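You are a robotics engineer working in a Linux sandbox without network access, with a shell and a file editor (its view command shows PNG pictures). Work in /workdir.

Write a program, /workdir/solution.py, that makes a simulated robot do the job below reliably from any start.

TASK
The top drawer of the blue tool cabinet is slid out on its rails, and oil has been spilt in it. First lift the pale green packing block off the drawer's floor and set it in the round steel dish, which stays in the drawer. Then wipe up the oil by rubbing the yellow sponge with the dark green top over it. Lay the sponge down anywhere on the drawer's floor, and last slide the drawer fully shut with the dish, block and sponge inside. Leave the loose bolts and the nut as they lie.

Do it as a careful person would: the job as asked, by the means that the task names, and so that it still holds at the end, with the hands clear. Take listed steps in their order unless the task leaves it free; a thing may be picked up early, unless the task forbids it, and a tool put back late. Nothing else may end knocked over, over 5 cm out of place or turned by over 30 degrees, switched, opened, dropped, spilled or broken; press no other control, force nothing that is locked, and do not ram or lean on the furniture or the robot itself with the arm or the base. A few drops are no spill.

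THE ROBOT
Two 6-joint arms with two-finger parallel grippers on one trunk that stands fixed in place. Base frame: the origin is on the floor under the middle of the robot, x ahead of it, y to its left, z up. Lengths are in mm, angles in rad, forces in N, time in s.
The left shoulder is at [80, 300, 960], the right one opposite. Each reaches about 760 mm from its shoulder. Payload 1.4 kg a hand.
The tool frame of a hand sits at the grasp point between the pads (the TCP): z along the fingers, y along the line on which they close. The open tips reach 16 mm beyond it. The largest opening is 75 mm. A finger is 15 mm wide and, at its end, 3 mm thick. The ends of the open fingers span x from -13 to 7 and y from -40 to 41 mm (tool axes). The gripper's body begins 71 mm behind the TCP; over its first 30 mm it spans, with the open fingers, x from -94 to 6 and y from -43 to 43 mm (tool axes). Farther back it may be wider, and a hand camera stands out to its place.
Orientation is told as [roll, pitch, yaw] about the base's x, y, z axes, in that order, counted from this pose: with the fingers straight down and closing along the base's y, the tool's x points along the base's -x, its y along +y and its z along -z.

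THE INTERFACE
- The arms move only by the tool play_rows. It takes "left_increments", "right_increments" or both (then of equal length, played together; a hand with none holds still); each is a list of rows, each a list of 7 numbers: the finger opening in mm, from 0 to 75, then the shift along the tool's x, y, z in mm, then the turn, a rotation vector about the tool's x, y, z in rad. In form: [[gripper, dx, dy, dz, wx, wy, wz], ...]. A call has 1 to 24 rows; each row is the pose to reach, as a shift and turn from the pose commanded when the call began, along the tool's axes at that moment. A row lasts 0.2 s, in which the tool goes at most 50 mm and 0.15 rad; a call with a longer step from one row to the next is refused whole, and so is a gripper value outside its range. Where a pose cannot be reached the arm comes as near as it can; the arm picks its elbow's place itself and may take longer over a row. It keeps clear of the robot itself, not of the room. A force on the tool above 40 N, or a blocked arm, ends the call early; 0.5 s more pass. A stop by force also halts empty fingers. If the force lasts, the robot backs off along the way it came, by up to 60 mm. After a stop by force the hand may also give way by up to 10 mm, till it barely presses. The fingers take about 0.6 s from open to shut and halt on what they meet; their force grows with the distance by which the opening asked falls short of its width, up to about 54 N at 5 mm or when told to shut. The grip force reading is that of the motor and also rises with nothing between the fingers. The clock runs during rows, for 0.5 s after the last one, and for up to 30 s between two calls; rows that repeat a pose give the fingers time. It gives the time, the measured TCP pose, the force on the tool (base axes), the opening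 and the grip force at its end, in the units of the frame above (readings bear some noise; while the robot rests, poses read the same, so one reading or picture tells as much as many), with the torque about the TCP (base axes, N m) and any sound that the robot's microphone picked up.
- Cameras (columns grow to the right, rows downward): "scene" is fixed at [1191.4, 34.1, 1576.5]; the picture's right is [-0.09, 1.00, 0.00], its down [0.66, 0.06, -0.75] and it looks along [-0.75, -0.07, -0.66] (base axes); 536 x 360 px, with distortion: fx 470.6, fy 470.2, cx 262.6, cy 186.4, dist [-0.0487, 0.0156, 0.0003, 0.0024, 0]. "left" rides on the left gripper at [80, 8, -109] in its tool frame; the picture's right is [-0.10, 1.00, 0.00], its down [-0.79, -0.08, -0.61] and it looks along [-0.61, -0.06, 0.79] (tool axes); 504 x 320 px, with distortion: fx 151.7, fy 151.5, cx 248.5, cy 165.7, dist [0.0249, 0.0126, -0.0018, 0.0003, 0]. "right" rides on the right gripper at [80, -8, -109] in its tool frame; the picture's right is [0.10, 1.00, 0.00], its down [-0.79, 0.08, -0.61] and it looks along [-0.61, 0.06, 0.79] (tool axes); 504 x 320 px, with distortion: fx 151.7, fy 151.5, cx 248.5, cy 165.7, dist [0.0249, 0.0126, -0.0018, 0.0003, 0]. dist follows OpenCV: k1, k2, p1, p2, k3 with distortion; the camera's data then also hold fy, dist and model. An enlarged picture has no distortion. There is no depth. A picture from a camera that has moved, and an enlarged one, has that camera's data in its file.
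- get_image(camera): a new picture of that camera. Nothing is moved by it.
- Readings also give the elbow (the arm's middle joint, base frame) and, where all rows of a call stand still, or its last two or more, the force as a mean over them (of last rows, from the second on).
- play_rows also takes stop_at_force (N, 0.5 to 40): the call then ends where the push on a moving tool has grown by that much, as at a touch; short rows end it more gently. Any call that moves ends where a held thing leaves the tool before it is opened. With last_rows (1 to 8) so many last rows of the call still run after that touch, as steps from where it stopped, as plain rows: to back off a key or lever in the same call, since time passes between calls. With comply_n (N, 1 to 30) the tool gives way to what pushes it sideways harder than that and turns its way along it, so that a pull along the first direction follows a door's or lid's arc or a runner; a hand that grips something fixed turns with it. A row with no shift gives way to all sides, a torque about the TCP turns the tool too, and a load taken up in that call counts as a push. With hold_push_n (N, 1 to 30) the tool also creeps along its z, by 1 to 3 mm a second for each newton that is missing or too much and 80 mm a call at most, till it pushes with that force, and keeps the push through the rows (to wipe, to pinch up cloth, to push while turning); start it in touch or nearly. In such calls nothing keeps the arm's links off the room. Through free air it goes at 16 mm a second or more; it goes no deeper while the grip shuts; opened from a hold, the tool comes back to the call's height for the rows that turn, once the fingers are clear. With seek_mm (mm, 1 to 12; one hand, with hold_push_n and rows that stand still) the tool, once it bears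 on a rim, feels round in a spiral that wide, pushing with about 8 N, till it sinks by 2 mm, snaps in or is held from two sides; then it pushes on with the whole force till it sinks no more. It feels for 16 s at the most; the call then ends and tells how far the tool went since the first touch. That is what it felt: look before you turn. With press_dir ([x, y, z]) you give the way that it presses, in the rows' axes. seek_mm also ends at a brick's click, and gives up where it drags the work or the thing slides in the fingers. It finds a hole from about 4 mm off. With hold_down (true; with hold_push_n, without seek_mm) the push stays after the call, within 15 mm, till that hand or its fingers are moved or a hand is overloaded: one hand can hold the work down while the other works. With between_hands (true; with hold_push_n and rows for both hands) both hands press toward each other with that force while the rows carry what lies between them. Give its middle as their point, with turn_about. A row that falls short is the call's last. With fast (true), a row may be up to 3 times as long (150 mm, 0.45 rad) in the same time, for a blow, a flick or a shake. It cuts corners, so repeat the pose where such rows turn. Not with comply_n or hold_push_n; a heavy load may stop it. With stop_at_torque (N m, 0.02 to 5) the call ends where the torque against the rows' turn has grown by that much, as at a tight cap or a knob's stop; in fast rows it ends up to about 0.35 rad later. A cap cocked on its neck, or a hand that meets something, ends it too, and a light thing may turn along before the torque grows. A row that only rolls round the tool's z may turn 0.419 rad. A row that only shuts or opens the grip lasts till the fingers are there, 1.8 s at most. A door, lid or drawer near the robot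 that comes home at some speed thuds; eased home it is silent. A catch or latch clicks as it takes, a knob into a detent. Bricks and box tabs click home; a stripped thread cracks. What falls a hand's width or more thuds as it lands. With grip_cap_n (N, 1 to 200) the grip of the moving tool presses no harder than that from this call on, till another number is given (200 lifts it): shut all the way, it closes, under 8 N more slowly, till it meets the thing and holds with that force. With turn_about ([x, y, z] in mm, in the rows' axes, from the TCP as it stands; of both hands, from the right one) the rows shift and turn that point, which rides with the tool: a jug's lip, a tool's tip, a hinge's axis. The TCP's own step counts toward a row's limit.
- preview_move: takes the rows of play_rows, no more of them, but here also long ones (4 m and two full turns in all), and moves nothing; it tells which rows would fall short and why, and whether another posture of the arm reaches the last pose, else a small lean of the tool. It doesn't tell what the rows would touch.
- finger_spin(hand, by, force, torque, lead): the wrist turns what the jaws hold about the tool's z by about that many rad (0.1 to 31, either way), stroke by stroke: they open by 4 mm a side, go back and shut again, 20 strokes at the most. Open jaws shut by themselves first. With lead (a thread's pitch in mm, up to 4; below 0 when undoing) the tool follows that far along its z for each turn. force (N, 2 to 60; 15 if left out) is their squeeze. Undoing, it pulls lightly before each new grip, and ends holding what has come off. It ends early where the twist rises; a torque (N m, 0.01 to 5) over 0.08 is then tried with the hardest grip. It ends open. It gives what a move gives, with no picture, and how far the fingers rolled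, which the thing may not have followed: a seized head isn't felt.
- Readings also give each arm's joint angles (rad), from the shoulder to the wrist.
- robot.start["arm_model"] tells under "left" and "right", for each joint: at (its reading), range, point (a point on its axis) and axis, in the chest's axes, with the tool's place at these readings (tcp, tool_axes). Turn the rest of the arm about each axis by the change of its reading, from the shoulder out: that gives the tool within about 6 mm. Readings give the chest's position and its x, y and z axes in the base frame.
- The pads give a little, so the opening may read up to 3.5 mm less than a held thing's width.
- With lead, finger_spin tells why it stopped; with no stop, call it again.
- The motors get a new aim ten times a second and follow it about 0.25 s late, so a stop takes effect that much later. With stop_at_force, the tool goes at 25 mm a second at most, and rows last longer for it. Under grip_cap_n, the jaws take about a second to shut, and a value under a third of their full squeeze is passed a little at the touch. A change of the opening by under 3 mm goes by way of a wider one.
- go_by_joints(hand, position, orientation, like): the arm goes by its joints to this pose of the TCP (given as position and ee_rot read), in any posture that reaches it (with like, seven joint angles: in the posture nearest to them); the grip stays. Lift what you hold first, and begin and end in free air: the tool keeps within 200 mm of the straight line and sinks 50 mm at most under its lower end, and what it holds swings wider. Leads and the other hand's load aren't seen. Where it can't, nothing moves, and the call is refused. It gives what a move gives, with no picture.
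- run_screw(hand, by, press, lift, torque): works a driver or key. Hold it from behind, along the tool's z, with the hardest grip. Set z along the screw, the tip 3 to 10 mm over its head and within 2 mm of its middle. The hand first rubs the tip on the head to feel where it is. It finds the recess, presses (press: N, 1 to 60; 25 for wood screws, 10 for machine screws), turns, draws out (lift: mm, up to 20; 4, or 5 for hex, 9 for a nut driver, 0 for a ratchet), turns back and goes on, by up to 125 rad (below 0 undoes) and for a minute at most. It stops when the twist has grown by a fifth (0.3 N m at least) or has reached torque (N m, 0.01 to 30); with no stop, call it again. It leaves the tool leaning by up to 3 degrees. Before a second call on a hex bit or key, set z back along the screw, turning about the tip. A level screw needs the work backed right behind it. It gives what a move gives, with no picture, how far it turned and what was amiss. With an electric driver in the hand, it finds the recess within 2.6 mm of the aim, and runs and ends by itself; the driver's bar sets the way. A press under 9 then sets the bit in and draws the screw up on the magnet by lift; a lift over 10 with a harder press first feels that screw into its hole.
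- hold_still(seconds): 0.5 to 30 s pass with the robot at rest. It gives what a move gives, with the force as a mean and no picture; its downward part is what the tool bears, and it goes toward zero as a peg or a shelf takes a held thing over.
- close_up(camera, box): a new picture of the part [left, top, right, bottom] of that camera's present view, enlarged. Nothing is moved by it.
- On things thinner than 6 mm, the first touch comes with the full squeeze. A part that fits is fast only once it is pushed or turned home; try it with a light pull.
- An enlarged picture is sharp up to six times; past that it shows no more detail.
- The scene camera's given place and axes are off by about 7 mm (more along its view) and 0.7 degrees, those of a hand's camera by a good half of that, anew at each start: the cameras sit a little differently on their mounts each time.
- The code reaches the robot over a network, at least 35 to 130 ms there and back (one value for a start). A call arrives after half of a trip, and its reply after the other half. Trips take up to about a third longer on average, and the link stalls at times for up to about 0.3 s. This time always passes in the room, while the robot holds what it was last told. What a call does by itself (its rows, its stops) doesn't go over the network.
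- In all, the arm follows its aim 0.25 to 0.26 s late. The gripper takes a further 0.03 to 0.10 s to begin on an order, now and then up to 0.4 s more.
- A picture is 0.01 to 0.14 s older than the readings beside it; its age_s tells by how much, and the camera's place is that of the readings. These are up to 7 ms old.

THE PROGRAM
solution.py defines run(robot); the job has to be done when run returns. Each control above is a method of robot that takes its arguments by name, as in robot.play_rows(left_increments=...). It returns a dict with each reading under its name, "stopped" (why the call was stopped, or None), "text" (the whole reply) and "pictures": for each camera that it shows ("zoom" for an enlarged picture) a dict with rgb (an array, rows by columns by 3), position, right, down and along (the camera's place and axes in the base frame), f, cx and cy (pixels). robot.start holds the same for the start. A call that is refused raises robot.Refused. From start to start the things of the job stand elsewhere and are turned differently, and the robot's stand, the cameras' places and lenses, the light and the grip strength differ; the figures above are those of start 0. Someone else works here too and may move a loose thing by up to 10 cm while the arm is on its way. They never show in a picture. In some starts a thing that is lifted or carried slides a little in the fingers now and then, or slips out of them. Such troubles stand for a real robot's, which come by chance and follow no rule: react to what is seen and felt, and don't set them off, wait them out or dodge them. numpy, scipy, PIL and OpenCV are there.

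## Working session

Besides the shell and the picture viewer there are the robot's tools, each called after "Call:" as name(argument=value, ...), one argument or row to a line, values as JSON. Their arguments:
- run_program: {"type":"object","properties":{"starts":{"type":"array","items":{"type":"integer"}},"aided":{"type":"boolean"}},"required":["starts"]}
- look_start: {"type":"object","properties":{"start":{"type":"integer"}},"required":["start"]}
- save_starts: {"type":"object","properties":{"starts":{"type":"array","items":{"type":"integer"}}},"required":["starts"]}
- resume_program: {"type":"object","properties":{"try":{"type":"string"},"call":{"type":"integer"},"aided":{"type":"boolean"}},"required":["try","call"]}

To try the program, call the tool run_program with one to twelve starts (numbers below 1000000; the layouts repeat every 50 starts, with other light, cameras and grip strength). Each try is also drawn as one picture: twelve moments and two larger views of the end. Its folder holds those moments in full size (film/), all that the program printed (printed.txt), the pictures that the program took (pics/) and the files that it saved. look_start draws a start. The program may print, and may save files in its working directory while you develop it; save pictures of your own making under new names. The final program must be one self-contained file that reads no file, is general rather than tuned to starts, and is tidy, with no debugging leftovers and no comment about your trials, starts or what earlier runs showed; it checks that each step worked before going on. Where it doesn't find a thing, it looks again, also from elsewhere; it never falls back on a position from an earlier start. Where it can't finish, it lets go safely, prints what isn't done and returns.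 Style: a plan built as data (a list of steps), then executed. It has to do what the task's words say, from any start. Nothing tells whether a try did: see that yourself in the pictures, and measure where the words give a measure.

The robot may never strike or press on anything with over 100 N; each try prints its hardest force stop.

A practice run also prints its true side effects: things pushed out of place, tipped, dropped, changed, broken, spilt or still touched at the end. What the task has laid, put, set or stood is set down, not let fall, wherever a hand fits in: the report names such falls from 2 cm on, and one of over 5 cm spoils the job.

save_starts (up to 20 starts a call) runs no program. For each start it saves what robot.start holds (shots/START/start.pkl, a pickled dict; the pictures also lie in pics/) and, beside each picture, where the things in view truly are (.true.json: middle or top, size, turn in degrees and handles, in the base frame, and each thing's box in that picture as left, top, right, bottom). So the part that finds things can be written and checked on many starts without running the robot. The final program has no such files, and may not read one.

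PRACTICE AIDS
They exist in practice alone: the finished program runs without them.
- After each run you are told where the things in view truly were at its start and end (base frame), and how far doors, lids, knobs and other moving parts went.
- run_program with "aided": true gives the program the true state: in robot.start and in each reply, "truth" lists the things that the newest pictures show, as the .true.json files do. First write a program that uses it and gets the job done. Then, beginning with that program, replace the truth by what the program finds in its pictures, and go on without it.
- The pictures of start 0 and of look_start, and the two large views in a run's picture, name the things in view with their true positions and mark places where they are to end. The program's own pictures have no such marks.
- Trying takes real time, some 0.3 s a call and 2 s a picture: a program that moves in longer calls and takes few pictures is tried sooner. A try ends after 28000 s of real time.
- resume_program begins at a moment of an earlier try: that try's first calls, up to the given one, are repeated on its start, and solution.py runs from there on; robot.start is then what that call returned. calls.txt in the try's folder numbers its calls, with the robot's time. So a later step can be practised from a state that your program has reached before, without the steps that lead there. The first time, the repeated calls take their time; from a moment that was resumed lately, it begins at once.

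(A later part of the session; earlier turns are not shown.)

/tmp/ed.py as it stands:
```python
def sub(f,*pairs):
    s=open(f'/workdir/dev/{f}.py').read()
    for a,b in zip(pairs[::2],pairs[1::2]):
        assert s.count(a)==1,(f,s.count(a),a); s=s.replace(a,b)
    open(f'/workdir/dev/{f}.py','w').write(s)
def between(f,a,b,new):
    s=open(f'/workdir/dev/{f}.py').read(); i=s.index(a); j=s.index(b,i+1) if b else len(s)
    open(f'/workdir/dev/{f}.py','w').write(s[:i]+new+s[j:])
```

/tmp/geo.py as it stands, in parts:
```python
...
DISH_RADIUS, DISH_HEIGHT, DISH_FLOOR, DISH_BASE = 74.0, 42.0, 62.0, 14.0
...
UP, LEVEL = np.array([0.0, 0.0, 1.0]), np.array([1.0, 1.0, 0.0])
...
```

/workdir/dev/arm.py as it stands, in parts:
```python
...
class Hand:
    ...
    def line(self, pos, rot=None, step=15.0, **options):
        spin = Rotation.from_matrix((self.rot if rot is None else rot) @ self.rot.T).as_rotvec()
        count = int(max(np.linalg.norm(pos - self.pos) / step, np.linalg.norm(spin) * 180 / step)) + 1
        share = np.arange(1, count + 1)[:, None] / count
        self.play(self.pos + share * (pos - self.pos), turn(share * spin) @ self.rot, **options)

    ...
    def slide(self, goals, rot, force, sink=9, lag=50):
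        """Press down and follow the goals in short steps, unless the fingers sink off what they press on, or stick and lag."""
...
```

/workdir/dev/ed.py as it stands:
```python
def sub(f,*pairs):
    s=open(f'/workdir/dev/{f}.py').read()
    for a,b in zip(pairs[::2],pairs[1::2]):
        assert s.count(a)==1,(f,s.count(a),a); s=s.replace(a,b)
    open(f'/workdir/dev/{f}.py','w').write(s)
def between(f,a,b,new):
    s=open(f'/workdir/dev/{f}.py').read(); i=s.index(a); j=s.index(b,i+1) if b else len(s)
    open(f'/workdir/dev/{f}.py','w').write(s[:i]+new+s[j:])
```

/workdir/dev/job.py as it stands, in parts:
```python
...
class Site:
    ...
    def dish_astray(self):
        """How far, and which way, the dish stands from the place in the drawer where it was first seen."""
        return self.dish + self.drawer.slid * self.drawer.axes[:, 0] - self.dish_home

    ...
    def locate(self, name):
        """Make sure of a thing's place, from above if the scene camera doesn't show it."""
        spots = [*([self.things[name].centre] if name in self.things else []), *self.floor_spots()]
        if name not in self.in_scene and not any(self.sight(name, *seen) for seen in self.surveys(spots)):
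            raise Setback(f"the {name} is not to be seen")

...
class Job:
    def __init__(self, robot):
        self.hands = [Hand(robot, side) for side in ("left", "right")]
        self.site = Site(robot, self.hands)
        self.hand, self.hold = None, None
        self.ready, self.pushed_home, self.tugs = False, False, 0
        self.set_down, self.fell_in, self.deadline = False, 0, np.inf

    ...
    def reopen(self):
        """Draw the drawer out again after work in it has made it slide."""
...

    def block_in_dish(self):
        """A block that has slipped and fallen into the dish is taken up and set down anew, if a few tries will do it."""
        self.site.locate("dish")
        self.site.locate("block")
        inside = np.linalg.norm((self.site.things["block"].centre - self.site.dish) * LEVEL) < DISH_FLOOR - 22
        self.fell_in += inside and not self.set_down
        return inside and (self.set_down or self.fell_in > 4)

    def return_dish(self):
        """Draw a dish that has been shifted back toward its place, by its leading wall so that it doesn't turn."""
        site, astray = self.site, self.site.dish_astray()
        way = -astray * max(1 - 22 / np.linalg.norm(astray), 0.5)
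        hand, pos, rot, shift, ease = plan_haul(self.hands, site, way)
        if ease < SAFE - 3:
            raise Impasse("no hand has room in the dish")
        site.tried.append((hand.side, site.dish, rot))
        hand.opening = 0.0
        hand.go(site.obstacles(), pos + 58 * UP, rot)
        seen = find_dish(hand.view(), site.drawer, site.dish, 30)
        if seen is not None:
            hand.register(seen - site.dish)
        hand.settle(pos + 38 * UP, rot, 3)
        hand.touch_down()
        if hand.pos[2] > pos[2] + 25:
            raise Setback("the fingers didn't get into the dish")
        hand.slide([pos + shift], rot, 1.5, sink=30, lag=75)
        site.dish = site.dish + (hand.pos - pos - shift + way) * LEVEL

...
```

Call:
run_program(
  starts=[114,119,128,102,104,111],
  aided=true,
)

```text
start 114: the program ran to its end; ended at 169 s after 108 calls; force stops 0; side effects: sponge was laid on the spill, not wiped over it; picture: runs/049_start114/film.png
truly, at the start (base frame, mm): packing block middle [435.0, -70.0, 803.0], turned -32.0 degrees; steel parts dish middle [339.0, 74.0, 816.0], turned 71.0 degrees; sponge middle [576.0, -187.0, 811.0]; top tool cabinet drawer inside top [577.0, -3.0, 795.0], turned -45.0 degrees; top tool cabinet drawer middle [506.0, -74.0, 838.0], slid to 375.0 (shut 0.0, open 375.0); bolt middle [568.0, 115.0, 803.0], turned -41.0 degrees; index card middle [658.0, 304.0, 961.0], turned -45.0 degrees
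truly, at the end (base frame, mm): packing block middle [426.0, -95.0, 803.0], turned -34.0 degrees; steel parts dish middle [339.0, 77.0, 816.0], turned 69.0 degrees; sponge middle [576.0, -187.0, 811.0]; top tool cabinet drawer inside top [577.0, -3.0, 795.0], turned -45.0 degrees; top tool cabinet drawer middle [506.0, -74.0, 838.0], slid to 375.0 (shut 0.0, open 375.0); index card middle [658.0, 304.0, 961.0], turned -45.0 degrees
truly, parts that move: top tool cabinet drawer slides from 0 (shut) to 375 (open) mm: 375 at the start, 374.9 to 375 on the way, 375 at the end; argon valve turns from 0 (shut) to 120 (open) degrees: 0 at the start, 0 to 0 on the way, 0 at the end
Trying to set the packing block in the dish: the right arm stopped: stopped in row 8 (right hand): the held thing left the tool; the commanded pose is now the measured one
Trying to set the packing block in the dish: the block no longer lies as it did
Unable to set the packing block in the dish: it takes too long
Not done: set the packing block in the dish; keep the dish in its place

start 119: the program ran to its end; ended at 189 s after 114 calls; force stops 0; side effects: sponge was laid on the spill, not wiped over it; picture: runs/049_start119/film.png
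truly, at the start (base frame, mm): packing block middle [435.0, 37.0, 803.0], turned 66.0 degrees; steel parts dish middle [333.0, 142.0, 816.0], turned 38.0 degrees; sponge middle [647.0, -168.0, 811.0]; top tool cabinet drawer inside top [577.0, 68.0, 795.0], turned -45.0 degrees; top tool cabinet drawer middle [506.0, -3.0, 838.0], slid to 375.0 (shut 0.0, open 375.0); bolt middle [568.0, 185.0, 803.0], turned -41.0 degrees; nut middle [656.0, 78.0, 799.0], turned -25.0 degrees; index card middle [658.0, 375.0, 961.0], turned -45.0 degrees; plastic cup middle [806.0, 240.0, 1010.0], turned -45.0 degrees; second tool cabinet drawer middle [771.0, 262.0, 687.0], slid to 0.0 (shut 0.0, open 375.0)
truly, at the end (base frame, mm): packing block middle [339.0, 147.0, 817.0], turned 73.0 degrees; steel parts dish middle [342.0, 149.0, 816.0], turned 52.0 degrees; sponge middle [647.0, -168.0, 811.0]; top tool cabinet drawer inside top [577.0, 68.0, 795.0], turned -45.0 degrees; top tool cabinet drawer middle [506.0, -3.0, 838.0], slid to 375.0 (shut 0.0, open 375.0); index card middle [658.0, 375.0, 961.0], turned -45.0 degrees; bolt middle [568.0, 185.0, 803.0], turned -41.0 degrees
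truly, parts that move: top tool cabinet drawer slides from 0 (shut) to 375 (open) mm: 375 at the start, 370.9 to 375 on the way, 375 at the end; second tool cabinet drawer slides from 0 (shut) to 375 (open) mm: 0 at the start, 0 to 0 on the way, 0 at the end
The job is done.

start 128: the program ran to its end; ended at 235 s after 137 calls; force stops 0; side effects: sponge was laid on the spill, not wiped over it; picture: runs/049_start128/film.png
truly, at the start (base frame, mm): packing block middle [450.0, 148.0, 803.0], turned -92.0 degrees; steel parts dish middle [573.0, 299.0, 816.0], turned 94.0 degrees; sponge middle [567.0, -141.0, 811.0]; top tool cabinet drawer inside top [606.0, 90.0, 795.0], turned -90.0 degrees; top tool cabinet drawer middle [505.0, 90.0, 838.0], slid to 375.0 (shut 0.0, open 375.0); bolt middle [682.0, 180.0, 803.0], turned -86.0 degrees; nut middle [669.0, 41.0, 799.0], turned -70.0 degrees; bolt middle [667.0, -125.0, 803.0], turned -61.0 degrees; index card middle [880.0, 250.0, 961.0], turned -90.0 degrees
truly, at the end (base frame, mm): packing block middle [623.0, 287.0, 817.0], turned -105.0 degrees; steel parts dish middle [600.0, 298.0, 816.0], turned 109.0 degrees; sponge middle [577.0, -141.0, 811.0]; top tool cabinet drawer inside top [616.0, 90.0, 795.0], turned -90.0 degrees; top tool cabinet drawer middle [515.0, 90.0, 838.0], slid to 365.2 (shut 0.0, open 375.0)
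truly, parts that move: top tool cabinet drawer slides from 0 (shut) to 375 (open) mm: 375 at the start, 364.9 to 375 on the way, 365.2 at the end; second tool cabinet drawer slides from 0 (shut) to 375 (open) mm: 0 at the start, 0 to 0 on the way, 0 at the end; third tool cabinet drawer slides from 0 (shut) to 375 (open) mm: 0 at the start, 0 to 0 on the way, 0 at the end
The job is done.

start 102: the program ran to its end; ended at 270 s after 161 calls; force stops 0; side effects: sponge was laid on the spill, not wiped over it; picture: runs/049_start102/film.png
truly, at the start (base frame, mm): packing block middle [513.0, 137.0, 803.0], turned -135.0 degrees; steel parts dish middle [665.0, 208.0, 816.0], turned -174.0 degrees; sponge middle [352.0, -124.0, 811.0]; top tool cabinet drawer inside top [563.0, -11.0, 795.0], turned -135.0 degrees; top tool cabinet drawer middle [492.0, 60.0, 838.0], slid to 375.0 (shut 0.0, open 375.0); bolt middle [454.0, -207.0, 803.0], turned -106.0 degrees; nut middle [573.0, -90.0, 799.0], turned -115.0 degrees
truly, at the end (base frame, mm): packing block middle [663.0, 220.0, 817.0], turned -150.0 degrees; steel parts dish middle [672.0, 195.0, 816.0], turned -158.0 degrees; sponge middle [352.0, -124.0, 811.0]; top tool cabinet drawer inside top [563.0, -11.0, 795.0], turned -135.0 degrees; top tool cabinet drawer middle [492.0, 60.0, 838.0], slid to 375.0 (shut 0.0, open 375.0); bolt middle [454.0, -207.0, 803.0], turned -106.0 degrees
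truly, parts that move: top tool cabinet drawer slides from 0 (shut) to 375 (open) mm: 375 at the start, 372.9 to 375 on the way, 375 at the end; second tool cabinet drawer slides from 0 (shut) to 375 (open) mm: 0 at the start, 0 to 0 on the way, 0 at the end; third tool cabinet drawer slides from 0 (shut) to 375 (open) mm: 0 at the start, 0 to 0 on the way, 0 at the end
The job is done.

start 104: the program ran to its end; ended at 166 s after 105 calls; force stops 0; side effects: sponge was laid on the spill, not wiped over it; shim block was dragged, not carried; picture: runs/049_start104/film.png
truly, at the start (base frame, mm): packing block middle [501.0, -64.0, 803.0], turned 92.0 degrees; steel parts dish middle [412.0, 79.0, 816.0], turned -145.0 degrees; sponge middle [680.0, -136.0, 811.0]; top tool cabinet drawer inside top [648.0, -3.0, 795.0], turned -45.0 degrees; top tool cabinet drawer middle [577.0, -74.0, 838.0], slid to 375.0 (shut 0.0, open 375.0); bolt middle [638.0, 115.0, 803.0], turned -41.0 degrees; index card middle [728.0, 304.0, 961.0], turned -45.0 degrees; rubber stamp middle [778.0, 467.0, 997.0], turned -45.0 degrees; nut middle [727.0, 7.0, 799.0], turned -25.0 degrees
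truly, at the end (base frame, mm): packing block middle [506.0, 193.0, 803.0], turned 96.0 degrees; steel parts dish middle [412.0, 79.0, 816.0], turned -145.0 degrees; sponge middle [680.0, -136.0, 811.0]; top tool cabinet drawer inside top [648.0, -3.0, 795.0], turned -45.0 degrees; top tool cabinet drawer middle [577.0, -74.0, 838.0], slid to 374.6 (shut 0.0, open 375.0)
truly, parts that move: top tool cabinet drawer slides from 0 (shut) to 375 (open) mm: 375 at the start, 374.6 to 375 on the way, 374.6 at the end
Unable to set the packing block in the dish: it takes too long
Not done: set the packing block in the dish; keep the dish in its place

start 111: the program ran to its end; ended at 188 s after 116 calls; force stops 0; side effects: sponge was laid on the spill, not wiped over it; picture: runs/049_start111/film.png
truly, at the start (base frame, mm): packing block middle [464.0, -17.0, 803.0], turned -45.0 degrees; steel parts dish middle [434.0, 147.0, 816.0], turned 41.0 degrees; sponge middle [650.0, -179.0, 811.0]; top tool cabinet drawer inside top [612.0, 33.0, 795.0], turned -45.0 degrees; top tool cabinet drawer middle [541.0, -39.0, 838.0], slid to 375.0 (shut 0.0, open 375.0); bolt middle [603.0, 150.0, 803.0], turned -41.0 degrees; index card middle [693.0, 339.0, 961.0], turned -45.0 degrees
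truly, at the end (base frame, mm): packing block middle [495.0, 193.0, 817.0], turned -47.0 degrees; steel parts dish middle [485.0, 197.0, 816.0], turned 42.0 degrees; sponge middle [700.0, -129.0, 811.0]; top tool cabinet drawer inside top [662.0, 83.0, 795.0], turned -45.0 degrees; top tool cabinet drawer middle [591.0, 12.0, 838.0], slid to 304.2 (shut 0.0, open 375.0); index card middle [693.0, 339.0, 961.0], turned -45.0 degrees
truly, parts that move: top tool cabinet drawer slides from 0 (shut) to 375 (open) mm: 375 at the start, 304.2 to 375 on the way, 304.2 at the end; second tool cabinet drawer slides from 0 (shut) to 375 (open) mm: 0 at the start, 0 to 0 on the way, 0 at the end
Unable to keep the dish in its place: no hand has room in the dish
The job is done.
```

```bash
cd /workdir/dev; for s in 114 119 128 102 104 111; do echo "== $s"; awk '/HOME/{f=1} f' /workdir/runs/049_start$s/log.txt | grep -E "HOME|plan_haul|find dish|push|slid|PRINT|find block" | sed -e "s/, /,/g; s/  */ /g; s/play //; s/ w 0.0//" | uniq | grep -v "find block.*,0\]" | cut -c1-90 | paste -sd' ' | cut -c1-2300; done
```

```text
== 114

== 119
[98] HOME [-65,60,0] [98] plan_haul left [87,-193,30] [28,-136,30] tilt 10 roll 9 ease 10.2 [108] find dish [125,-226,0] [113] l 7 push [88,-193,48] err [0,-2,-20] F [1,0,1]  [115] l 7 push [88,-193,28] err [0,1,-20] F [1,0,3]  [117] l 7 push [88,-193,28] err [0,0,0] F [0,0,6]  [119] l 6 push [88,-193,28] err [0,0,0] F [-1,0,6]  [120] l 5 push [80,-188,28] err [7,-9,0] F [-6,2,4]  [122] l 5 push [73,-183,27] err [7,-9,-1] F [-8,1,5]  [124] l 5 push [58,-173,27] err [-1,-4,0] F [-5,-1,5]  [125] l 5 push [47,-160,27] err [1,-3,0] F [-9,2,5]  [127] l 5 push [37,-148,28] err [3,-4,0] F [-11,3,4]  [128] l 4 push [21,-127,28] err [-6,9,1] F [-8,2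,2]  [129] l 3 push [22,-126,27] err [-6,10,-1] F [0,-1,4]  [130] l 3 push [23,-127,27] err [-5,9,0] F [-1,0,4]  [132] l 3 push [23,-127,27] err [-4,9,0] F [2,1,4]  [133] l 3 push [24,-128,27] err [-4,8,0] F [3,-1,3]  [134] l 3 push [25,-130,27] err [-3,6,0] F [2,-1,4]  [149] slid 3.0 [149] find dish [68,-166,0] [149] find block ([71,-167,14],14,'') [149] slid 3.0 [149] find dish [67,-166,0] [149] find block ([71,-167,14],14,'') [149] plan_haul left [97,-199,29] [150,-251,29] tilt 20 roll -17 ease 7.9 [158] find dish [74,-169,0] [162] l 7 push [96,-197,51] err [0,0,-20] F [0,1,1]  [164] l 7 push [96,-197,33] err [0,1,-18] F [1,0,4]  [166] l 7 push [96,-197,32] err [0,0,0] F [2,0,5]  [168] l 6 push [96,-197,32] err [0,0,0] F [2,0,5]  [169] l 5 push [98,-199,32] err [-11,12,0] F [7,0,6]  [171] l 5 push [108,-205,30] err [-4,8,-2] F [8,0,4]  [172] l 5 push [124,-220,31] err [2,0,0] F [8,-1,4]  [174] l 5 push [136,-231,30] err [-1,5,-1] F [8,-1,5]  [176] l 5 push [150,-249,31] err [2,-1,1] F [9,-2,4]  [189] slid 0.0 [189] find dish [111,-222,0] [189] find block ([114,-222,14],30,'') [189] PRINT The job is done.
== 128
[143] HOME [-65,60,0] [143] plan_haul left [3,-182,29] [-63,-126,29] tilt 25 roll 25 ease 1.4 [154] find dish [29,-207,0] [159] l 7 push [3,-182,45] err [0,0,-19] F [1,0,2]  [161] l 7 push [2,-181,30] err [-1,1,-16] F [0,2,3]  [163] l 7 push [-2,-181,29] err [-3,0,0] F [-1,1,5]  [165] l 6 push [-3,-181,29] err [-1,0,0] F [-2,0,6]  [166] l 5 push [-11,-179,28] err [7,-12,-1] F [-9,3,6]  [168] l 5 push [-16,-174,21] err [9,-9,-7] F [-10,4,4]  [169] l 5 push [-33,-159,25] err [-3,0,3] F [-11,3,5]  [171] l 5 push [-50,-141,27] err [-4,3,2] F [-10,4,4]  [173] l 5 push [-64,-127,26] err [-1,-1,-1] F [-12,5,4]  [188] slid 10.5 [188] find dish [-24,-165,0] [188] find block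 ([-43,-154,14],29,'') [188] slid 10.5 [188] find dish [-24,-165,0] [188] find block ([-44,-153,14],23,'') [188] plan_haul left [12,-201,30] [51,-241,30] tilt 12 roll 10 ease 7.2 [199] find dish [-25,-168,0] [204] l 7 push [11,-202,48] err [-2,-1,-17] F [1,-1,1]  [206] l 7 push [12,-202,31] err [0,0,-17] F [-1,0,4]  [208] l 7 push [12,-202,30] err [0,0,0] F [0,0,5]  [209] l 6 push [11,-202,30] err [0,0,0] F [1,-1,5]  [211] l 5 push [12,-204,31] err [-14,12,0] F [5,-3,5]  [212] l 5 push [17,-212,30] err [-10,5,0] F [6,-4,4]  [214] l 5 push [20,-216,30] err [-12,9,-1] F [6,-5,2]  [216] l 5 push [35,-232,30] err [-1,-3,0] F [8,-4,3]  [217] l 5 push [54,-247,28] err [3,-6,-1] F [7,-4,5]  [235] slid 9.5 [235] find dish [6,-208,0] [235] find block ([-18,-205,14],78,'') [235] PRINT The job is done.
== 102
[177] HOME [-65,60,0] [177] plan_haul left [55,-184,24] [-5,-128,24] tilt 45 roll -17 ease 8.2 [186] find dish [79,-218,0] [191] l 7 push [56,-184,41] err [1,0,-19] F [0,0,2]  [193] l 7 push [54,-185,29] err [-2,-1,-12] F [0,0,3]  [195] l 7 push [47,-189,28] err [-6,-4,-1] F [0,1,4]  [197] l 6 push [45,-191,28] err [-3,-2,0] F [0,0,5]  [198] l 5 push [38,-187,28] err [6,-12,0] F [-11,4,4]  [200] l 5 push [36,-186,28] err [10,-15,0] F [-12,7,6]  [202] l 5 push [21,-162,29] err [-3,7,0] F [-13,5,4]  [203] l 5 push [11,-149,29] err [2,-3,0] F [-5,5,4]  [205] l 5 push [-2,-130,29] err [-1,3,0] F [-10,7,4]  [223] slid 2.0 [223] find dish [29,-180,0] [223] find block ([14,-188,14],44,'') [223] slid 2.0 [223] find dish [29,-180,0] [223] find block ([12,-191,14],43,'') [223] plan_haul left [68,-199,24] [116,-239,24] tilt 46 roll -10 ease 3.9 [234] find dish [30,-181,0] [238] l 7 push [67,-198,46] err [-1,0,-19] F [0,0,2]  [240] l 7 push [64,-200,30] err [-3,-1,-16] F [4,-1,2]  [242] l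 7 push [58,-204,29] err [-6,-4,-1] F [0,0,4]  [244] l 6 push [58,-204,29] err [-1,0,0] F [-2,1,4]  [245] l 5 push [69,-216,29] err [-6,-2,0] F [-1,0,4]  [247] l 5 push [72,-218,29] err [-16,7,0] F [9,-5,5]  [248] l 5 push [86,-220,20] err [-4,7,-9] F [-1,-2,3]  [250] l 5 push [89,-221,18] err [-13,10,-2] F [6,-7,3]  [252] l 5 push [108,-235,19] err [2,-3,0] F [4,-6,3]  [253] l 3 push [115,-240,19] err [-1,-1,0] F [9,-8,3]  [270] slid 0.0 [270] find dish [66,-221,0] [270] find block ([87,-228,14],75,'') [270] PRINT The job is done.
== 104

== 111
[142] HOME [-90,5,0] [142] plan_haul left [1,-207,30] [-85,-202,30] tilt 12 roll 12 ease 10.3 [152] find dish [37,-208,0] [157] l 7 push [-2,-204,52] err [-1,3,-13] F [-1,0,1]  [159] l 7 push [-2,-204,32] err [0,0,-20] F [-2,0,2]  [161] l 7 push [-2,-204,31] err [0,0,0] F [2,-1,5]  [162] l 6 push [-1,-204,31] err [0,0,0] F [1,-2,5]  [164] l 5 push [-10,-205,31] err [12,-1,0] F [-6,-1,4]  [166] l 5 push [-23,-205,31] err [7,-1,0] F [-9,0,4]  [167] l 5 push [-42,-205,32] err [1,-1,1] F [1,-4,5]  [169] l 5 push [-61,-206,31] err [0,-2,0] F [-13,1,4]  [170] l 5 push [-82,-206,32] err [-1,-3,0] F [-10,0,3]  [184] slid 71.0 [184] find dish [-27,-208,0] [184] find block ([-31,-210,14],85,'') [184] plan_haul left [-67,-206,28] [-151,-201,28] tilt 30 roll 28 ease -14.6 [184] PRINT Unable to keep the dish in its place: no hand has room in the dish [184] slid 71.0 [184] find dish [-27,-208,0] [184] find block ([-31,-208,14],87,'') [184] PRINT The job is done.
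```

```bash
cd /workdir/dev; cat > e14.py <<'EOF'
from ed import *
sub('job','''        site, astray = self.site, self.site.dish_astray()
        way =''','''        if self.site.drawer.slid > 14:
            self.reopen()
            self.site.locate("dish")
        site, astray = self.site, self.site.dish_astray()
        way =''',
'''        hand.slide([pos + shift], rot, 1.5, sink=30, lag=75)
''','''        hand.line(hand.pos + 9 * UP, rot, step=5)
        hand.slide([pos + shift], rot, 0, sink=30, lag=75)
''',
'''        self.set_down, self.fell_in, self.deadline''','''        self.set_down, self.mishaps, self.deadline''')
between('job','    def block_in_dish(self):','    def return_dish','''    def block_in_dish(self):
        """A block that has fallen into the dish, or leans on its wall, is set down anew, if a few tries will do it."""
        self.site.locate("dish")
        self.site.locate("block")
        offset = np.linalg.norm((self.site.things["block"].centre - self.site.dish) * LEVEL)
        inside, neat = offset < DISH_FLOOR - 5, self.set_down and offset < DISH_FLOOR - 22
        self.mishaps += inside and not neat
        return neat or (inside and self.mishaps > 4)

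''')
EOF
python e14.py; sh build.sh trace.py; export OMP_NUM_THREADS=1; timeout 200 python mock.py 14 2>&1 | tail -3
```

```text
1780 ../solution.py
Trying to set the packing block in the dish: no hand has room at the block
The job is done.
14 calls 209 99s {'slid': 375, 'wiped': 12}
```

Call:
run_program(
  starts=[157,160,165,167,171,173,180,186,192,195,211,218],
)

```text
start 157: the program ran to its end; ended at 491 s after 269 calls; force stops 0; side effects: none; picture: runs/050_start157/film.png
truly, at the start (base frame, mm): packing block middle [429.0, 18.0, 803.0], turned -45.0 degrees; steel parts dish middle [420.0, 214.0, 816.0], turned -139.0 degrees; sponge middle [619.0, -123.0, 811.0]; top tool cabinet drawer inside top [577.0, 68.0, 795.0], turned -45.0 degrees; top tool cabinet drawer middle [506.0, -3.0, 838.0], slid to 375.0 (shut 0.0, open 375.0); bolt middle [568.0, 185.0, 803.0], turned -41.0 degrees; nut middle [656.0, 78.0, 799.0], turned -25.0 degrees; index card middle [658.0, 375.0, 961.0], turned -45.0 degrees; second tool cabinet drawer middle [771.0, 262.0, 687.0], slid to 0.0 (shut 0.0, open 375.0); plastic cup middle [806.0, 240.0, 1010.0], turned -45.0 degrees
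truly, at the end (base frame, mm): packing block middle [685.0, 477.0, 817.0], turned -45.0 degrees; steel parts dish middle [684.0, 478.0, 816.0], turned -139.0 degrees; sponge middle [789.0, 362.0, 811.0]; top tool cabinet drawer middle [770.0, 261.0, 838.0], slid to 1.2 (shut 0.0, open 375.0); index card middle [658.0, 375.0, 961.0], turned -45.0 degrees
truly, parts that move: top tool cabinet drawer slides from 0 (shut) to 375 (open) mm: 375 at the start, 0 to 375 on the way, 1.2 at the end; second tool cabinet drawer slides from 0 (shut) to 375 (open) mm: 0 at the start, 0 to 0 on the way, 0 at the end; third tool cabinet drawer slides from 0 (shut) to 375 (open) mm: 0 at the start, 0 to 0 on the way, 0 at the end
The job is done.

start 160: the program ran to its end; ended at 489 s after 280 calls; force stops 1, the hardest at 40 N; side effects: none; picture: runs/050_start160/film.png
truly, at the start (base frame, mm): packing block middle [459.0, 170.0, 803.0], turned -177.0 degrees; steel parts dish middle [520.0, 315.0, 816.0], turned 125.0 degrees; sponge middle [531.0, -149.0, 811.0]; top tool cabinet drawer inside top [606.0, 90.0, 795.0], turned -90.0 degrees; top tool cabinet drawer middle [505.0, 90.0, 838.0], slid to 375.0 (shut 0.0, open 375.0); bolt middle [682.0, 180.0, 803.0], turned -86.0 degrees; nut middle [669.0, 41.0, 799.0], turned -70.0 degrees; bolt middle [667.0, -125.0, 803.0], turned -61.0 degrees; index card middle [880.0, 250.0, 961.0], turned -90.0 degrees
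truly, at the end (base frame, mm): packing block middle [896.0, 314.0, 817.0], turned -121.0 degrees; steel parts dish middle [895.0, 315.0, 816.0], turned 125.0 degrees; top tool cabinet drawer middle [880.0, 90.0, 838.0], slid to -0.0 (shut 0.0, open 375.0)
truly, parts that move: top tool cabinet drawer slides from 0 (shut) to 375 (open) mm: 375 at the start, -0 to 375 on the way, -0 at the end; second tool cabinet drawer slides from 0 (shut) to 375 (open) mm: 0 at the start, 0 to 0 on the way, 0 at the end
Trying to slide the drawer shut: the left arm stopped: stopped in row 4 (left hand): the force on the tool passed its limit at 40 N (the readings are from after the stop); the commanded pose is now the measured one
The job is done.

start 165: the program ran to its end; ended at 317 s after 176 calls; force stops 0; side effects: none; picture: runs/050_start165/film.png
truly, at the start (base frame, mm): packing block middle [445.0, -57.0, 803.0], turned 145.0 degrees; steel parts dish middle [376.0, 115.0, 816.0], turned 148.0 degrees; sponge middle [623.0, -153.0, 811.0]; top tool cabinet drawer inside top [577.0, -3.0, 795.0], turned -45.0 degrees; top tool cabinet drawer middle [506.0, -74.0, 838.0], slid to 375.0 (shut 0.0, open 375.0); bolt middle [568.0, 115.0, 803.0], turned -41.0 degrees; index card middle [658.0, 304.0, 961.0], turned -45.0 degrees; rubber stamp middle [707.0, 467.0, 997.0], turned -45.0 degrees
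truly, at the end (base frame, mm): top tool cabinet drawer middle [771.0, 191.0, 838.0], slid to -0.0 (shut 0.0, open 375.0); index card middle [658.0, 304.0, 961.0], turned -45.0 degrees; rubber stamp middle [707.0, 467.0, 997.0], turned -45.0 degrees
truly, parts that move: top tool cabinet drawer slides from 0 (shut) to 375 (open) mm: 375 at the start, -0 to 375 on the way, -0 at the end
The job is done.

start 167: the program ran to its end; ended at 529 s after 302 calls; force stops 0; side effects: none; picture: runs/050_start167/film.png
truly, at the start (base frame, mm): packing block middle [435.0, 1.0, 803.0], turned 148.0 degrees; steel parts dish middle [409.0, 214.0, 816.0], turned 54.0 degrees; sponge middle [689.0, -117.0, 811.0]; top tool cabinet drawer inside top [577.0, 68.0, 795.0], turned -45.0 degrees; top tool cabinet drawer middle [506.0, -3.0, 838.0], slid to 375.0 (shut 0.0, open 375.0); bolt middle [568.0, 185.0, 803.0], turned -41.0 degrees; nut middle [656.0, 78.0, 799.0], turned -25.0 degrees; index card middle [658.0, 375.0, 961.0], turned -45.0 degrees; second tool cabinet drawer middle [771.0, 262.0, 687.0], slid to 0.0 (shut 0.0, open 375.0); plastic cup middle [806.0, 240.0, 1010.0], turned -45.0 degrees
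truly, at the end (base frame, mm): packing block middle [672.0, 482.0, 817.0], turned 147.0 degrees; steel parts dish middle [674.0, 479.0, 816.0], turned 54.0 degrees; sponge middle [777.0, 360.0, 811.0]; top tool cabinet drawer middle [771.0, 262.0, 838.0], slid to 0.0 (shut 0.0, open 375.0); index card middle [658.0, 375.0, 961.0], turned -45.0 degrees
truly, parts that move: top tool cabinet drawer slides from 0 (shut) to 375 (open) mm: 375 at the start, -0 to 375 on the way, 0 at the end; second tool cabinet drawer slides from 0 (shut) to 375 (open) mm: 0 at the start, 0 to 0 on the way, 0 at the end
The job is done.

start 171: the program ran to its end; ended at 594 s after 325 calls; force stops 0; side effects: none; picture: runs/050_start171/film.png
truly, at the start (base frame, mm): packing block middle [421.0, -69.0, 803.0], turned 105.0 degrees; steel parts dish middle [337.0, 76.0, 816.0], turned -167.0 degrees; sponge middle [639.0, -118.0, 811.0]; top tool cabinet drawer inside top [577.0, -3.0, 795.0], turned -45.0 degrees; top tool cabinet drawer middle [506.0, -74.0, 838.0], slid to 375.0 (shut 0.0, open 375.0); bolt middle [568.0, 115.0, 803.0], turned -41.0 degrees; index card middle [658.0, 304.0, 961.0], turned -45.0 degrees; rubber stamp middle [707.0, 467.0, 997.0], turned -45.0 degrees
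truly, at the end (base frame, mm): packing block middle [605.0, 341.0, 817.0], turned 125.0 degrees; steel parts dish middle [602.0, 341.0, 816.0], turned -167.0 degrees; sponge middle [753.0, 314.0, 811.0]; top tool cabinet drawer middle [771.0, 191.0, 838.0], slid to -0.0 (shut 0.0, open 375.0); index card middle [658.0, 304.0, 961.0], turned -45.0 degrees
truly, parts that move: top tool cabinet drawer slides from 0 (shut) to 375 (open) mm: 375 at the start, -0 to 375 on the way, -0 at the end
The job is done.

start 173: the program ran to its end; ended at 749 s after 417 calls; force stops 0; side effects: none; picture: runs/050_start173/film.png
truly, at the start (base frame, mm): packing block middle [429.0, -52.0, 803.0], turned -45.0 degrees; steel parts dish middle [366.0, 97.0, 816.0], turned 163.0 degrees; sponge middle [666.0, -221.0, 811.0]; top tool cabinet drawer inside top [577.0, -3.0, 795.0], turned -45.0 degrees; top tool cabinet drawer middle [506.0, -74.0, 838.0], slid to 375.0 (shut 0.0, open 375.0); index card middle [658.0, 304.0, 961.0], turned -45.0 degrees; rubber stamp middle [707.0, 467.0, 997.0], turned -45.0 degrees
truly, at the end (base frame, mm): sponge middle [875.0, 107.0, 811.0]; top tool cabinet drawer middle [771.0, 191.0, 838.0], slid to 0.0 (shut 0.0, open 375.0); index card middle [658.0, 304.0, 961.0], turned -45.0 degrees
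truly, parts that move: top tool cabinet drawer slides from 0 (shut) to 375 (open) mm: 375 at the start, -0 to 375 on the way, 0 at the end
Trying to set the packing block in the dish: the left arm stopped: stopped in row 1 (left hand): the held thing left the tool; the commanded pose is now the measured one
The job is done.

start 180: the program ran to its end; ended at 691 s after 377 calls; force stops 0; side effects: none; picture: runs/050_start180/film.png
truly, at the start (base frame, mm): packing block middle [420.0, 11.0, 803.0], turned -80.0 degrees; steel parts dish middle [356.0, 165.0, 816.0], turned -9.0 degrees; sponge middle [631.0, -168.0, 811.0]; top tool cabinet drawer inside top [577.0, 68.0, 795.0], turned -45.0 degrees; top tool cabinet drawer middle [506.0, -3.0, 838.0], slid to 375.0 (shut 0.0, open 375.0); bolt middle [568.0, 185.0, 803.0], turned -41.0 degrees; index card middle [658.0, 375.0, 961.0], turned -45.0 degrees; nut middle [656.0, 78.0, 799.0], turned -25.0 degrees; plastic cup middle [806.0, 240.0, 1010.0], turned -45.0 degrees; second tool cabinet drawer middle [771.0, 262.0, 687.0], slid to 0.0 (shut 0.0, open 375.0)
truly, at the end (base frame, mm): sponge middle [913.0, 309.0, 811.0]; top tool cabinet drawer middle [771.0, 262.0, 838.0], slid to 0.0 (shut 0.0, open 375.0); index card middle [658.0, 375.0, 961.0], turned -45.0 degrees
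truly, parts that move: top tool cabinet drawer slides from 0 (shut) to 375 (open) mm: 375 at the start, -0 to 375 on the way, 0 at the end; second tool cabinet drawer slides from 0 (shut) to 375 (open) mm: 0 at the start, 0 to 0 on the way, 0 at the end; third tool cabinet drawer slides from 0 (shut) to 375 (open) mm: 0 at the start, 0 to 0 on the way, 0 at the end
The job is done.

start 186: the program ran to its end; ended at 559 s after 312 calls; force stops 0; side effects: none; picture: runs/050_start186/film.png
truly, at the start (base frame, mm): packing block middle [445.0, -45.0, 803.0], turned -153.0 degrees; steel parts dish middle [430.0, 164.0, 816.0], turned -143.0 degrees; sponge middle [655.0, -157.0, 811.0]; top tool cabinet drawer inside top [577.0, -3.0, 795.0], turned -45.0 degrees; top tool cabinet drawer middle [506.0, -74.0, 838.0], slid to 375.0 (shut 0.0, open 375.0); bolt middle [568.0, 115.0, 803.0], turned -41.0 degrees; index card middle [658.0, 304.0, 961.0], turned -45.0 degrees; rubber stamp middle [707.0, 467.0, 997.0], turned -45.0 degrees
truly, at the end (base frame, mm): packing block middle [696.0, 431.0, 817.0], turned -150.0 degrees; steel parts dish middle [694.0, 428.0, 816.0], turned -143.0 degrees; sponge middle [783.0, 305.0, 811.0]; top tool cabinet drawer middle [770.0, 190.0, 838.0], slid to 1.1 (shut 0.0, open 375.0); index card middle [658.0, 304.0, 961.0], turned -45.0 degrees
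truly, parts that move: top tool cabinet drawer slides from 0 (shut) to 375 (open) mm: 375 at the start, 0 to 375 on the way, 1.1 at the end
Trying to set the packing block in the dish: the block no longer lies as it did
The job is done.

start 192: the program ran to its end; ended at 955 s after 537 calls; force stops 0; side effects: none; picture: runs/050_start192/film.png
truly, at the start (base frame, mm): packing block middle [439.0, 26.0, 803.0], turned 42.0 degrees; steel parts dish middle [437.0, 247.0, 816.0], turned -142.0 degrees; sponge middle [663.0, -106.0, 811.0]; top tool cabinet drawer inside top [577.0, 68.0, 795.0], turned -45.0 degrees; top tool cabinet drawer middle [506.0, -3.0, 838.0], slid to 375.0 (shut 0.0, open 375.0); bolt middle [568.0, 185.0, 803.0], turned -41.0 degrees; nut middle [656.0, 78.0, 799.0], turned -25.0 degrees; index card middle [658.0, 375.0, 961.0], turned -45.0 degrees; second tool cabinet drawer middle [771.0, 262.0, 687.0], slid to 0.0 (shut 0.0, open 375.0); plastic cup middle [806.0, 240.0, 1010.0], turned -45.0 degrees
truly, at the end (base frame, mm): packing block middle [428.0, 256.0, 817.0], turned 115.0 degrees; steel parts dish middle [438.0, 247.0, 816.0], turned -142.0 degrees; sponge middle [531.0, 119.0, 811.0]; top tool cabinet drawer inside top [577.0, 68.0, 795.0], turned -45.0 degrees; top tool cabinet drawer middle [506.0, -3.0, 838.0], slid to 374.9 (shut 0.0, open 375.0); index card middle [658.0, 375.0, 961.0], turned -45.0 degrees; bolt middle [568.0, 185.0, 803.0], turned -41.0 degrees
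truly, parts that move: top tool cabinet drawer slides from 0 (shut) to 375 (open) mm: 375 at the start, 374.9 to 375 on the way, 374.9 at the end; second tool cabinet drawer slides from 0 (shut) to 375 (open) mm: 0 at the start, 0 to 0 on the way, 0 at the end; third tool cabinet drawer slides from 0 (shut) to 375 (open) mm: 0 at the start, 0 to 0 on the way, 0 at the end
Trying to set the packing block in the dish: the block is slipping
Trying to set the packing block in the dish: the left arm stopped: stopped in row 5 (left hand): the held thing left the tool; the commanded pose is now the measured one
Trying to set the packing block in the dish: the left arm stopped: stopped in row 2 (left hand): the held thing left the tool; the commanded pose is now the measured one
Trying to set the packing block in the dish: the left arm stopped: stopped in row 1 (left hand): the held thing left the tool; the commanded pose is now the measured one
Trying to set the packing block in the dish: the left arm stopped: stopped in row 3 (left hand): the held thing left the tool; the commanded pose is now the measured one
Trying to set the packing block in the dish: the left arm stopped: stopped in row 2 (left hand): the held thing left the tool; the commanded pose is now the measured one
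Trying to set the packing block in the dish: the left arm stopped: stopped in row 2 (left hand): the held thing left the tool; the commanded pose is now the measured one
Trying to set the packing block in the dish: the left arm stopped: stopped in row 1 (left hand): the held thing left the tool; the commanded pose is now the measured one
Trying to set the packing block in the dish: the block is slipping
Trying to set the packing block in the dish: the left arm stopped: stopped in row 7 (left hand): the held thing left the tool; the commanded pose is now the measured one
Trying to set the packing block in the dish: the left arm stopped: stopped in row 2 (left hand): the held thing left the tool; the commanded pose is now the measured one
OUT OF TRIAL TIME

start 195: the program ran to its end; ended at 832 s after 473 calls; force stops 0; side effects: none; picture: runs/050_start195/film.png
truly, at the start (base frame, mm): packing block middle [431.0, 31.0, 803.0], turned -120.0 degrees; steel parts dish middle [373.0, 168.0, 816.0], turned -147.0 degrees; sponge middle [650.0, -71.0, 811.0]; top tool cabinet drawer inside top [577.0, 68.0, 795.0], turned -45.0 degrees; top tool cabinet drawer middle [506.0, -3.0, 838.0], slid to 375.0 (shut 0.0, open 375.0); bolt middle [568.0, 185.0, 803.0], turned -41.0 degrees; nut middle [656.0, 78.0, 799.0], turned -25.0 degrees; index card middle [658.0, 375.0, 961.0], turned -45.0 degrees; plastic cup middle [806.0, 240.0, 1010.0], turned -45.0 degrees; second tool cabinet drawer middle [771.0, 262.0, 687.0], slid to 0.0 (shut 0.0, open 375.0)
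truly, at the end (base frame, mm): packing block middle [374.0, 160.0, 817.0], turned -117.0 degrees; steel parts dish middle [373.0, 168.0, 816.0], turned -147.0 degrees; sponge middle [512.0, 104.0, 811.0]; top tool cabinet drawer inside top [577.0, 68.0, 795.0], turned -45.0 degrees; top tool cabinet drawer middle [506.0, -3.0, 838.0], slid to 374.6 (shut 0.0, open 375.0); index card middle [658.0, 375.0, 961.0], turned -45.0 degrees; bolt middle [569.0, 185.0, 803.0], turned -41.0 degrees
truly, parts that move: top tool cabinet drawer slides from 0 (shut) to 375 (open) mm: 375 at the start, 374.6 to 375 on the way, 374.6 at the end; second tool cabinet drawer slides from 0 (shut) to 375 (open) mm: 0 at the start, 0 to 0 on the way, 0 at the end
Trying to set the packing block in the dish: the left arm stopped: stopped in row 2 (left hand): the held thing left the tool; the commanded pose is now the measured one
Trying to set the packing block in the dish: the left arm stopped: stopped in row 2 (left hand): the held thing left the tool; the commanded pose is now the measured one
Trying to set the packing block in the dish: the left arm stopped: stopped in row 2 (left hand): the held thing left the tool; the commanded pose is now the measured one
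Trying to set the packing block in the dish: the left arm stopped: stopped in row 2 (left hand): the held thing left the tool; the commanded pose is now the measured one
Trying to set the packing block in the dish: the left arm stopped: stopped in row 2 (left hand): the held thing left the tool; the commanded pose is now the measured one
OUT OF TRIAL TIME

start 211: the program ran to its end; ended at 669 s after 377 calls; force stops 0; side effects: none; picture: runs/050_start211/film.png
truly, at the start (base frame, mm): packing block middle [464.0, -17.0, 803.0], turned -45.0 degrees; steel parts dish middle [434.0, 147.0, 816.0], turned 41.0 degrees; sponge middle [650.0, -179.0, 811.0]; top tool cabinet drawer inside top [612.0, 33.0, 795.0], turned -45.0 degrees; top tool cabinet drawer middle [541.0, -39.0, 838.0], slid to 375.0 (shut 0.0, open 375.0); bolt middle [603.0, 150.0, 803.0], turned -41.0 degrees; index card middle [693.0, 339.0, 961.0], turned -45.0 degrees
truly, at the end (base frame, mm): steel parts dish middle [699.0, 412.0, 816.0], turned 41.0 degrees; sponge middle [841.0, 354.0, 811.0]; top tool cabinet drawer middle [806.0, 227.0, 838.0], slid to 0.0 (shut 0.0, open 375.0); index card middle [693.0, 339.0, 961.0], turned -45.0 degrees
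truly, parts that move: top tool cabinet drawer slides from 0 (shut) to 375 (open) mm: 375 at the start, -0 to 375 on the way, 0 at the end
The job is done.

start 218: the program ran to its end; ended at 632 s after 354 calls; force stops 2, the hardest at 40 N; side effects: none; picture: runs/050_start218/film.png
truly, at the start (base frame, mm): packing block middle [414.0, 16.0, 803.0], turned -136.0 degrees; steel parts dish middle [366.0, 158.0, 816.0], turned -144.0 degrees; sponge middle [668.0, -203.0, 812.0]; top tool cabinet drawer inside top [577.0, 68.0, 795.0], turned -45.0 degrees; top tool cabinet drawer middle [506.0, -3.0, 838.0], slid to 375.0 (shut 0.0, open 375.0); bolt middle [568.0, 185.0, 803.0], turned -41.0 degrees; nut middle [656.0, 78.0, 799.0], turned -25.0 degrees; index card middle [658.0, 375.0, 961.0], turned -45.0 degrees; second tool cabinet drawer middle [771.0, 262.0, 687.0], slid to 0.0 (shut 0.0, open 375.0); plastic cup middle [806.0, 240.0, 1010.0], turned -45.0 degrees
truly, at the end (base frame, mm): sponge middle [845.0, 364.0, 811.0]; top tool cabinet drawer middle [771.0, 262.0, 838.0], slid to -0.0 (shut 0.0, open 375.0); index card middle [658.0, 375.0, 961.0], turned -45.0 degrees
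truly, parts that move: top tool cabinet drawer slides from 0 (shut) to 375 (open) mm: 375 at the start, 0 to 375 on the way, -0 at the end; second tool cabinet drawer slides from 0 (shut) to 375 (open) mm: 0 at the start, 0 to 0 on the way, 0 at the end
Trying to wipe up the oil and lay the sponge down: the sponge no longer lies as it did
The job is done.
```

```bash
cd /workdir/dev; for s in 192 195; do echo "== $s"; grep -E "grip_cap_n': 20\}|PRINT|hold[!?]|^\S+ drag|plan_block_place|plan_wipe| oil " /workdir/runs/050_start$s/log.txt | sed -e "s/{'grip_cap_n': \([0-9]*\)}/g\1/; s/, /,/g; s/  */ /g; s/play //; s/Trying to set the packing block in the dish//; s/the left arm stopped: stopped in//; s/(left hand).*//; s/err.*w /w /; s/F \[.*//; s/\[\[.*//" | cut -c1-70 | paste -sd' ' | cut -c1-3800; done; for s in 160 218; do grep -B3 -A2 "40 N" /workdir/runs/050_start$s/log.txt | cut -c1-130; done
```

```text
== 192
[27] oil 2095 ([37,-54],[139,60])  [27] hold! 0.1s left [10,0,18] tilt 26 roll 0 ease 13.1 [55] l 6 g20 [118,-68,18] w 38.8  [62] PRINT : the block is slipping [64] PRINT :  row 5  [87] oil 2514 ([35,-64],[141,64])  [87] hold! 0.1s left [-2,0,20] tilt 23 roll 0 ease 14.9 [109] l 6 g20 [137,-81,19] w 38.4  [116] PRINT :  row 2  [117] PRINT :  row 1  [132] oil 2768 ([31,-70],[141,66])  [132] hold! 0.1s left [6,0,17] tilt 43 roll 0 ease 14.5 [169] l 6 g20 [128,-84,18] w 38.4  [175] plan_block_place 0.3s [-23,-223,32] tilt 42 roll 0 ease 15.0 [176] PRINT :  row 3  [200] oil 2997 ([29,-72],[141,66])  [200] hold! 0.2s left [5,0,18] tilt 37 roll 0 ease 13.3 [226] l 6 g20 [126,-61,18] w 38.4  [232] PRINT :  row 2  [253] oil 3253 ([23,-74],[141,68])  [253] hold! 0.1s left [-2,0,20] tilt 23 roll 0 ease 13.4 [253] drag 3.4s left [8,-2,32] tilt 6 roll -0 ease 15.0 [297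] oil 3360 ([23,-74],[141,70])  [297] hold! 0.1s left [0,0,20] tilt 29 roll 0 ease 15.0 [297] drag 3.5s left [-1,0,31] tilt 14 roll -14 ease 15.0 [350] oil 3579 ([21,-74],[141,74])  [350] hold! 0.1s left [2,0,18] tilt 26 roll 0 ease 14.8 [373] l 6 g20 [115,-119,17] w 38.8  [378] PRINT :  row 2  [401] oil 3747 ([21,-74],[141,76])  [401] hold! 0.1s left [3,0,18] tilt 29 roll 0 ease 13.1 [425] l 6 g20 [119,-143,17] w 38.8  [432] PRINT :  row 1  [452] oil 3767 ([21,-74],[141,76])  [452] hold! 0.1s left [10,0,18] tilt 23 roll 0 ease 13.1 [479] l 6 g20 [113,-151,17] w 38.4  [485] PRINT : the block is slipping [487] PRINT :  row 7  [507] oil 3879 ([21,-74],[141,78])  [507] hold! 0.1s left [5,0,18] tilt 37 roll 0 ease 12.9 [530] l 6 g20 [121,-170,17] w 38.8  [536] PRINT :  row 2  [559] oil 3882 ([21,-74],[141,78])  [559] hold! 0.1s left [10,0,18] tilt 26 roll 0 ease 12.9 [583] l 6 g20 [117,-176,17] w 38.8  [588] plan_block_place 0.3s [-31,-235,35] tilt 23 roll -1 ease 15.0 [615] oil 3906 ([21,-74],[141,78])  [615] oil 3906 ([21,-74],[141,78])  [615] hold? 0.0s left [2,1,26] tilt 49 roll -7 ease -191.3 [615] drag 5.8s right [6,-6,35] tilt 50 roll 1 ease 15.0 [701] oil 4023 ([19,-74],[141,78])  [701] hold! 0.0s left [-23,-1,28] tilt 38 roll 7 ease 8.0 [733] plan_wipe 6 [42,51,28] [128,-95,28] tilt 38 roll 7 ease 7.2 [955] PRINT OUT OF TRIAL TIME
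== 195
[27] oil 1545 ([51,-50],[131,48])  [27] hold! 0.2s left [4,0,18] tilt 34 roll 0 ease 14.4 [58] l 6 g20 [124,-77,20] w 38.2  [66] l 6 g20 [125,-77,20] w 37.6  [76] l 6 g20 [125,-78,19] w 38.6  [82] PRINT :  row 2  [100] oil 1651 ([45,-50],[131,50])  [100] hold! 0.2s left [5,0,18] tilt 37 roll 0 ease 10.8 [124] l 6 g20 [131,-90,20] w 38.2  [133] l 6 g20 [131,-90,20] w 37.6  [142] l 6 g20 [131,-91,19] w 38.6  [148] PRINT :  row 2  [167] oil 1680 ([41,-50],[131,52])  [167] hold? 0.2s left [12,0,18] tilt 32 roll 0 ease -8.5 [167] drag 4.2s left [1,3,32] tilt 12 roll -11 ease 15.0 [218] oil 1686 ([39,-50],[131,52])  [218] hold! 0.2s left [10,0,18] tilt 20 roll 0 ease 11.9 [244] l 6 g20 [103,-74,19] w 38.4  [249] PRINT :  row 2  [268] oil 1689 ([39,-50],[131,52])  [268] hold! 0.2s left [3,0,18] tilt 29 roll 0 ease 14.4 [293] l 6 g20 [114,-83,19] w 38.4  [299] PRINT :  row 2  [317] oil 1689 ([39,-50],[131,52])  [317] hold! 0.2s left [-4,0,18] tilt 34 roll 0 ease 8.1 [341] l 6 g20 [128,-96,20] w 38.2  [350] l 6 g20 [128,-96,20] w 37.6  [359] l 6 g20 [128,-100,19] w 38.6  [366] PRINT :  row 2  [385] oil 1689 ([39,-50],[131,52])  [385] hold? 0.2s left [-4,0,18] tilt 34 roll 0 ease -13.1 [385] drag 3.4s left [0,2,32] tilt 10 roll -5 ease 15.0 [437] oil 1689 ([39,-50],[131,52])  [437] hold! 0.2s left [-2,0,18] tilt 40 roll 0 ease 13.1 [465] l 6 g20 [108,-73,20] w 38.2  [474] l 6 g20 [108,-73,20] w 37.6  [483] l 6 g20 [107,-73,19] w 38.6  [489] plan_block_place 0.3s [77,-214,34] tilt 37 roll -2 ease 15.0 [519] oil 1689 ([39,-50],[131,52])  [519] oil 1689 ([39,-50],[131,52])  [519] hold? 0.0s left [-6,1,28] tilt 33 roll -7 ease -339.4 [519] drag 3.5s right [-3,-9,35] tilt 48 roll 1 ease 15.0 [590] oil 1689 ([39,-50],[131,52])  [590] hold? 0.0s left [2,1,28] tilt 33 roll -7 ease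 -8.0 [590] drag 4.0s left [-8,-8,36] tilt 35 roll -1 ease 15.0 [650] oil 1689 ([39,-50],[131,52])  [650] hold! 0.0s left [-14,0,23] tilt 27 roll 0 ease 15.0 [678] plan_wipe 5 [60,40,23] [116,-66,23] tilt 27 roll 0 ease 8.3 [832] PRINT OUT OF TRIAL TIME
[452]    play l 4   [-79, -71, 119] err [1, 2, 0] w 0.0 F [-4, 1, 1] 
[453]    play l 4   [-93, -69, 121] err [-3, 2, 2] w 0.0 F [-8, 1, 2] 
[454]    play l 4   [-97, -70, 127] err [5, 0, 6] w 0.0 F [-21, 3, 4] heard: click 
[456]    play l 4   [-97, -72, 125] err [10, -2, -2] w 0.0 F [4, -1, 0] the left arm stopped: stopped in row 4 (left hand): the fo
[456] PRINT Trying to slide the drawer shut: the left arm stopped: stopped in row 4 (left hand): the force on the tool passed its 
[457]    play l 3   [-95, -69, 124] err [1, 3, -14] w 0.0 F [-1, 2, -3] 
[458]    play l 3   [-97, -71, 139] err [0, 1, 1] w 0.0 F [-2, 1, -3] 
[147]    play r 12 push  [144, 262, 133] err [0, 1, 22] w 0.6 F [19, 3, -9] 
[151]    play r 14 push  [164, 261, 125] err [39, -8, -8] w 0.2 F [-1, -2, -7] the right arm stopped: stopped in row 14 (right han
[154]    play r 12 push  [159, 263, 144] err [-5, 2, 18] w 0.2 F [9, 0, -15] 
[157]    play r 13 push  [168, 264, 123] err [10, -8, -21] w 0.2 F [0, -1, -8] the right arm stopped: stopped in row 10 (right han
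[160]    play r 12 push  [162, 269, 157] err [-7, 5, 34] w 0.2 F [-12, -3, -22] 
[161]    play r 12 push  [164, 266, 107] err [-12, 9, -50] w 0.2 F [16, 4, -2] the right arm stopped: stopped in row 4 (right hand
[163]    play r 12 push  [155, 272, 148] err [-8, 6, 40] w 0.2 F [-8, -2, -10] 
[166]    play r 11 push  [196, 257, 194] err [23, -5, 46] w 0.2 F [16, 1, -2] 
```

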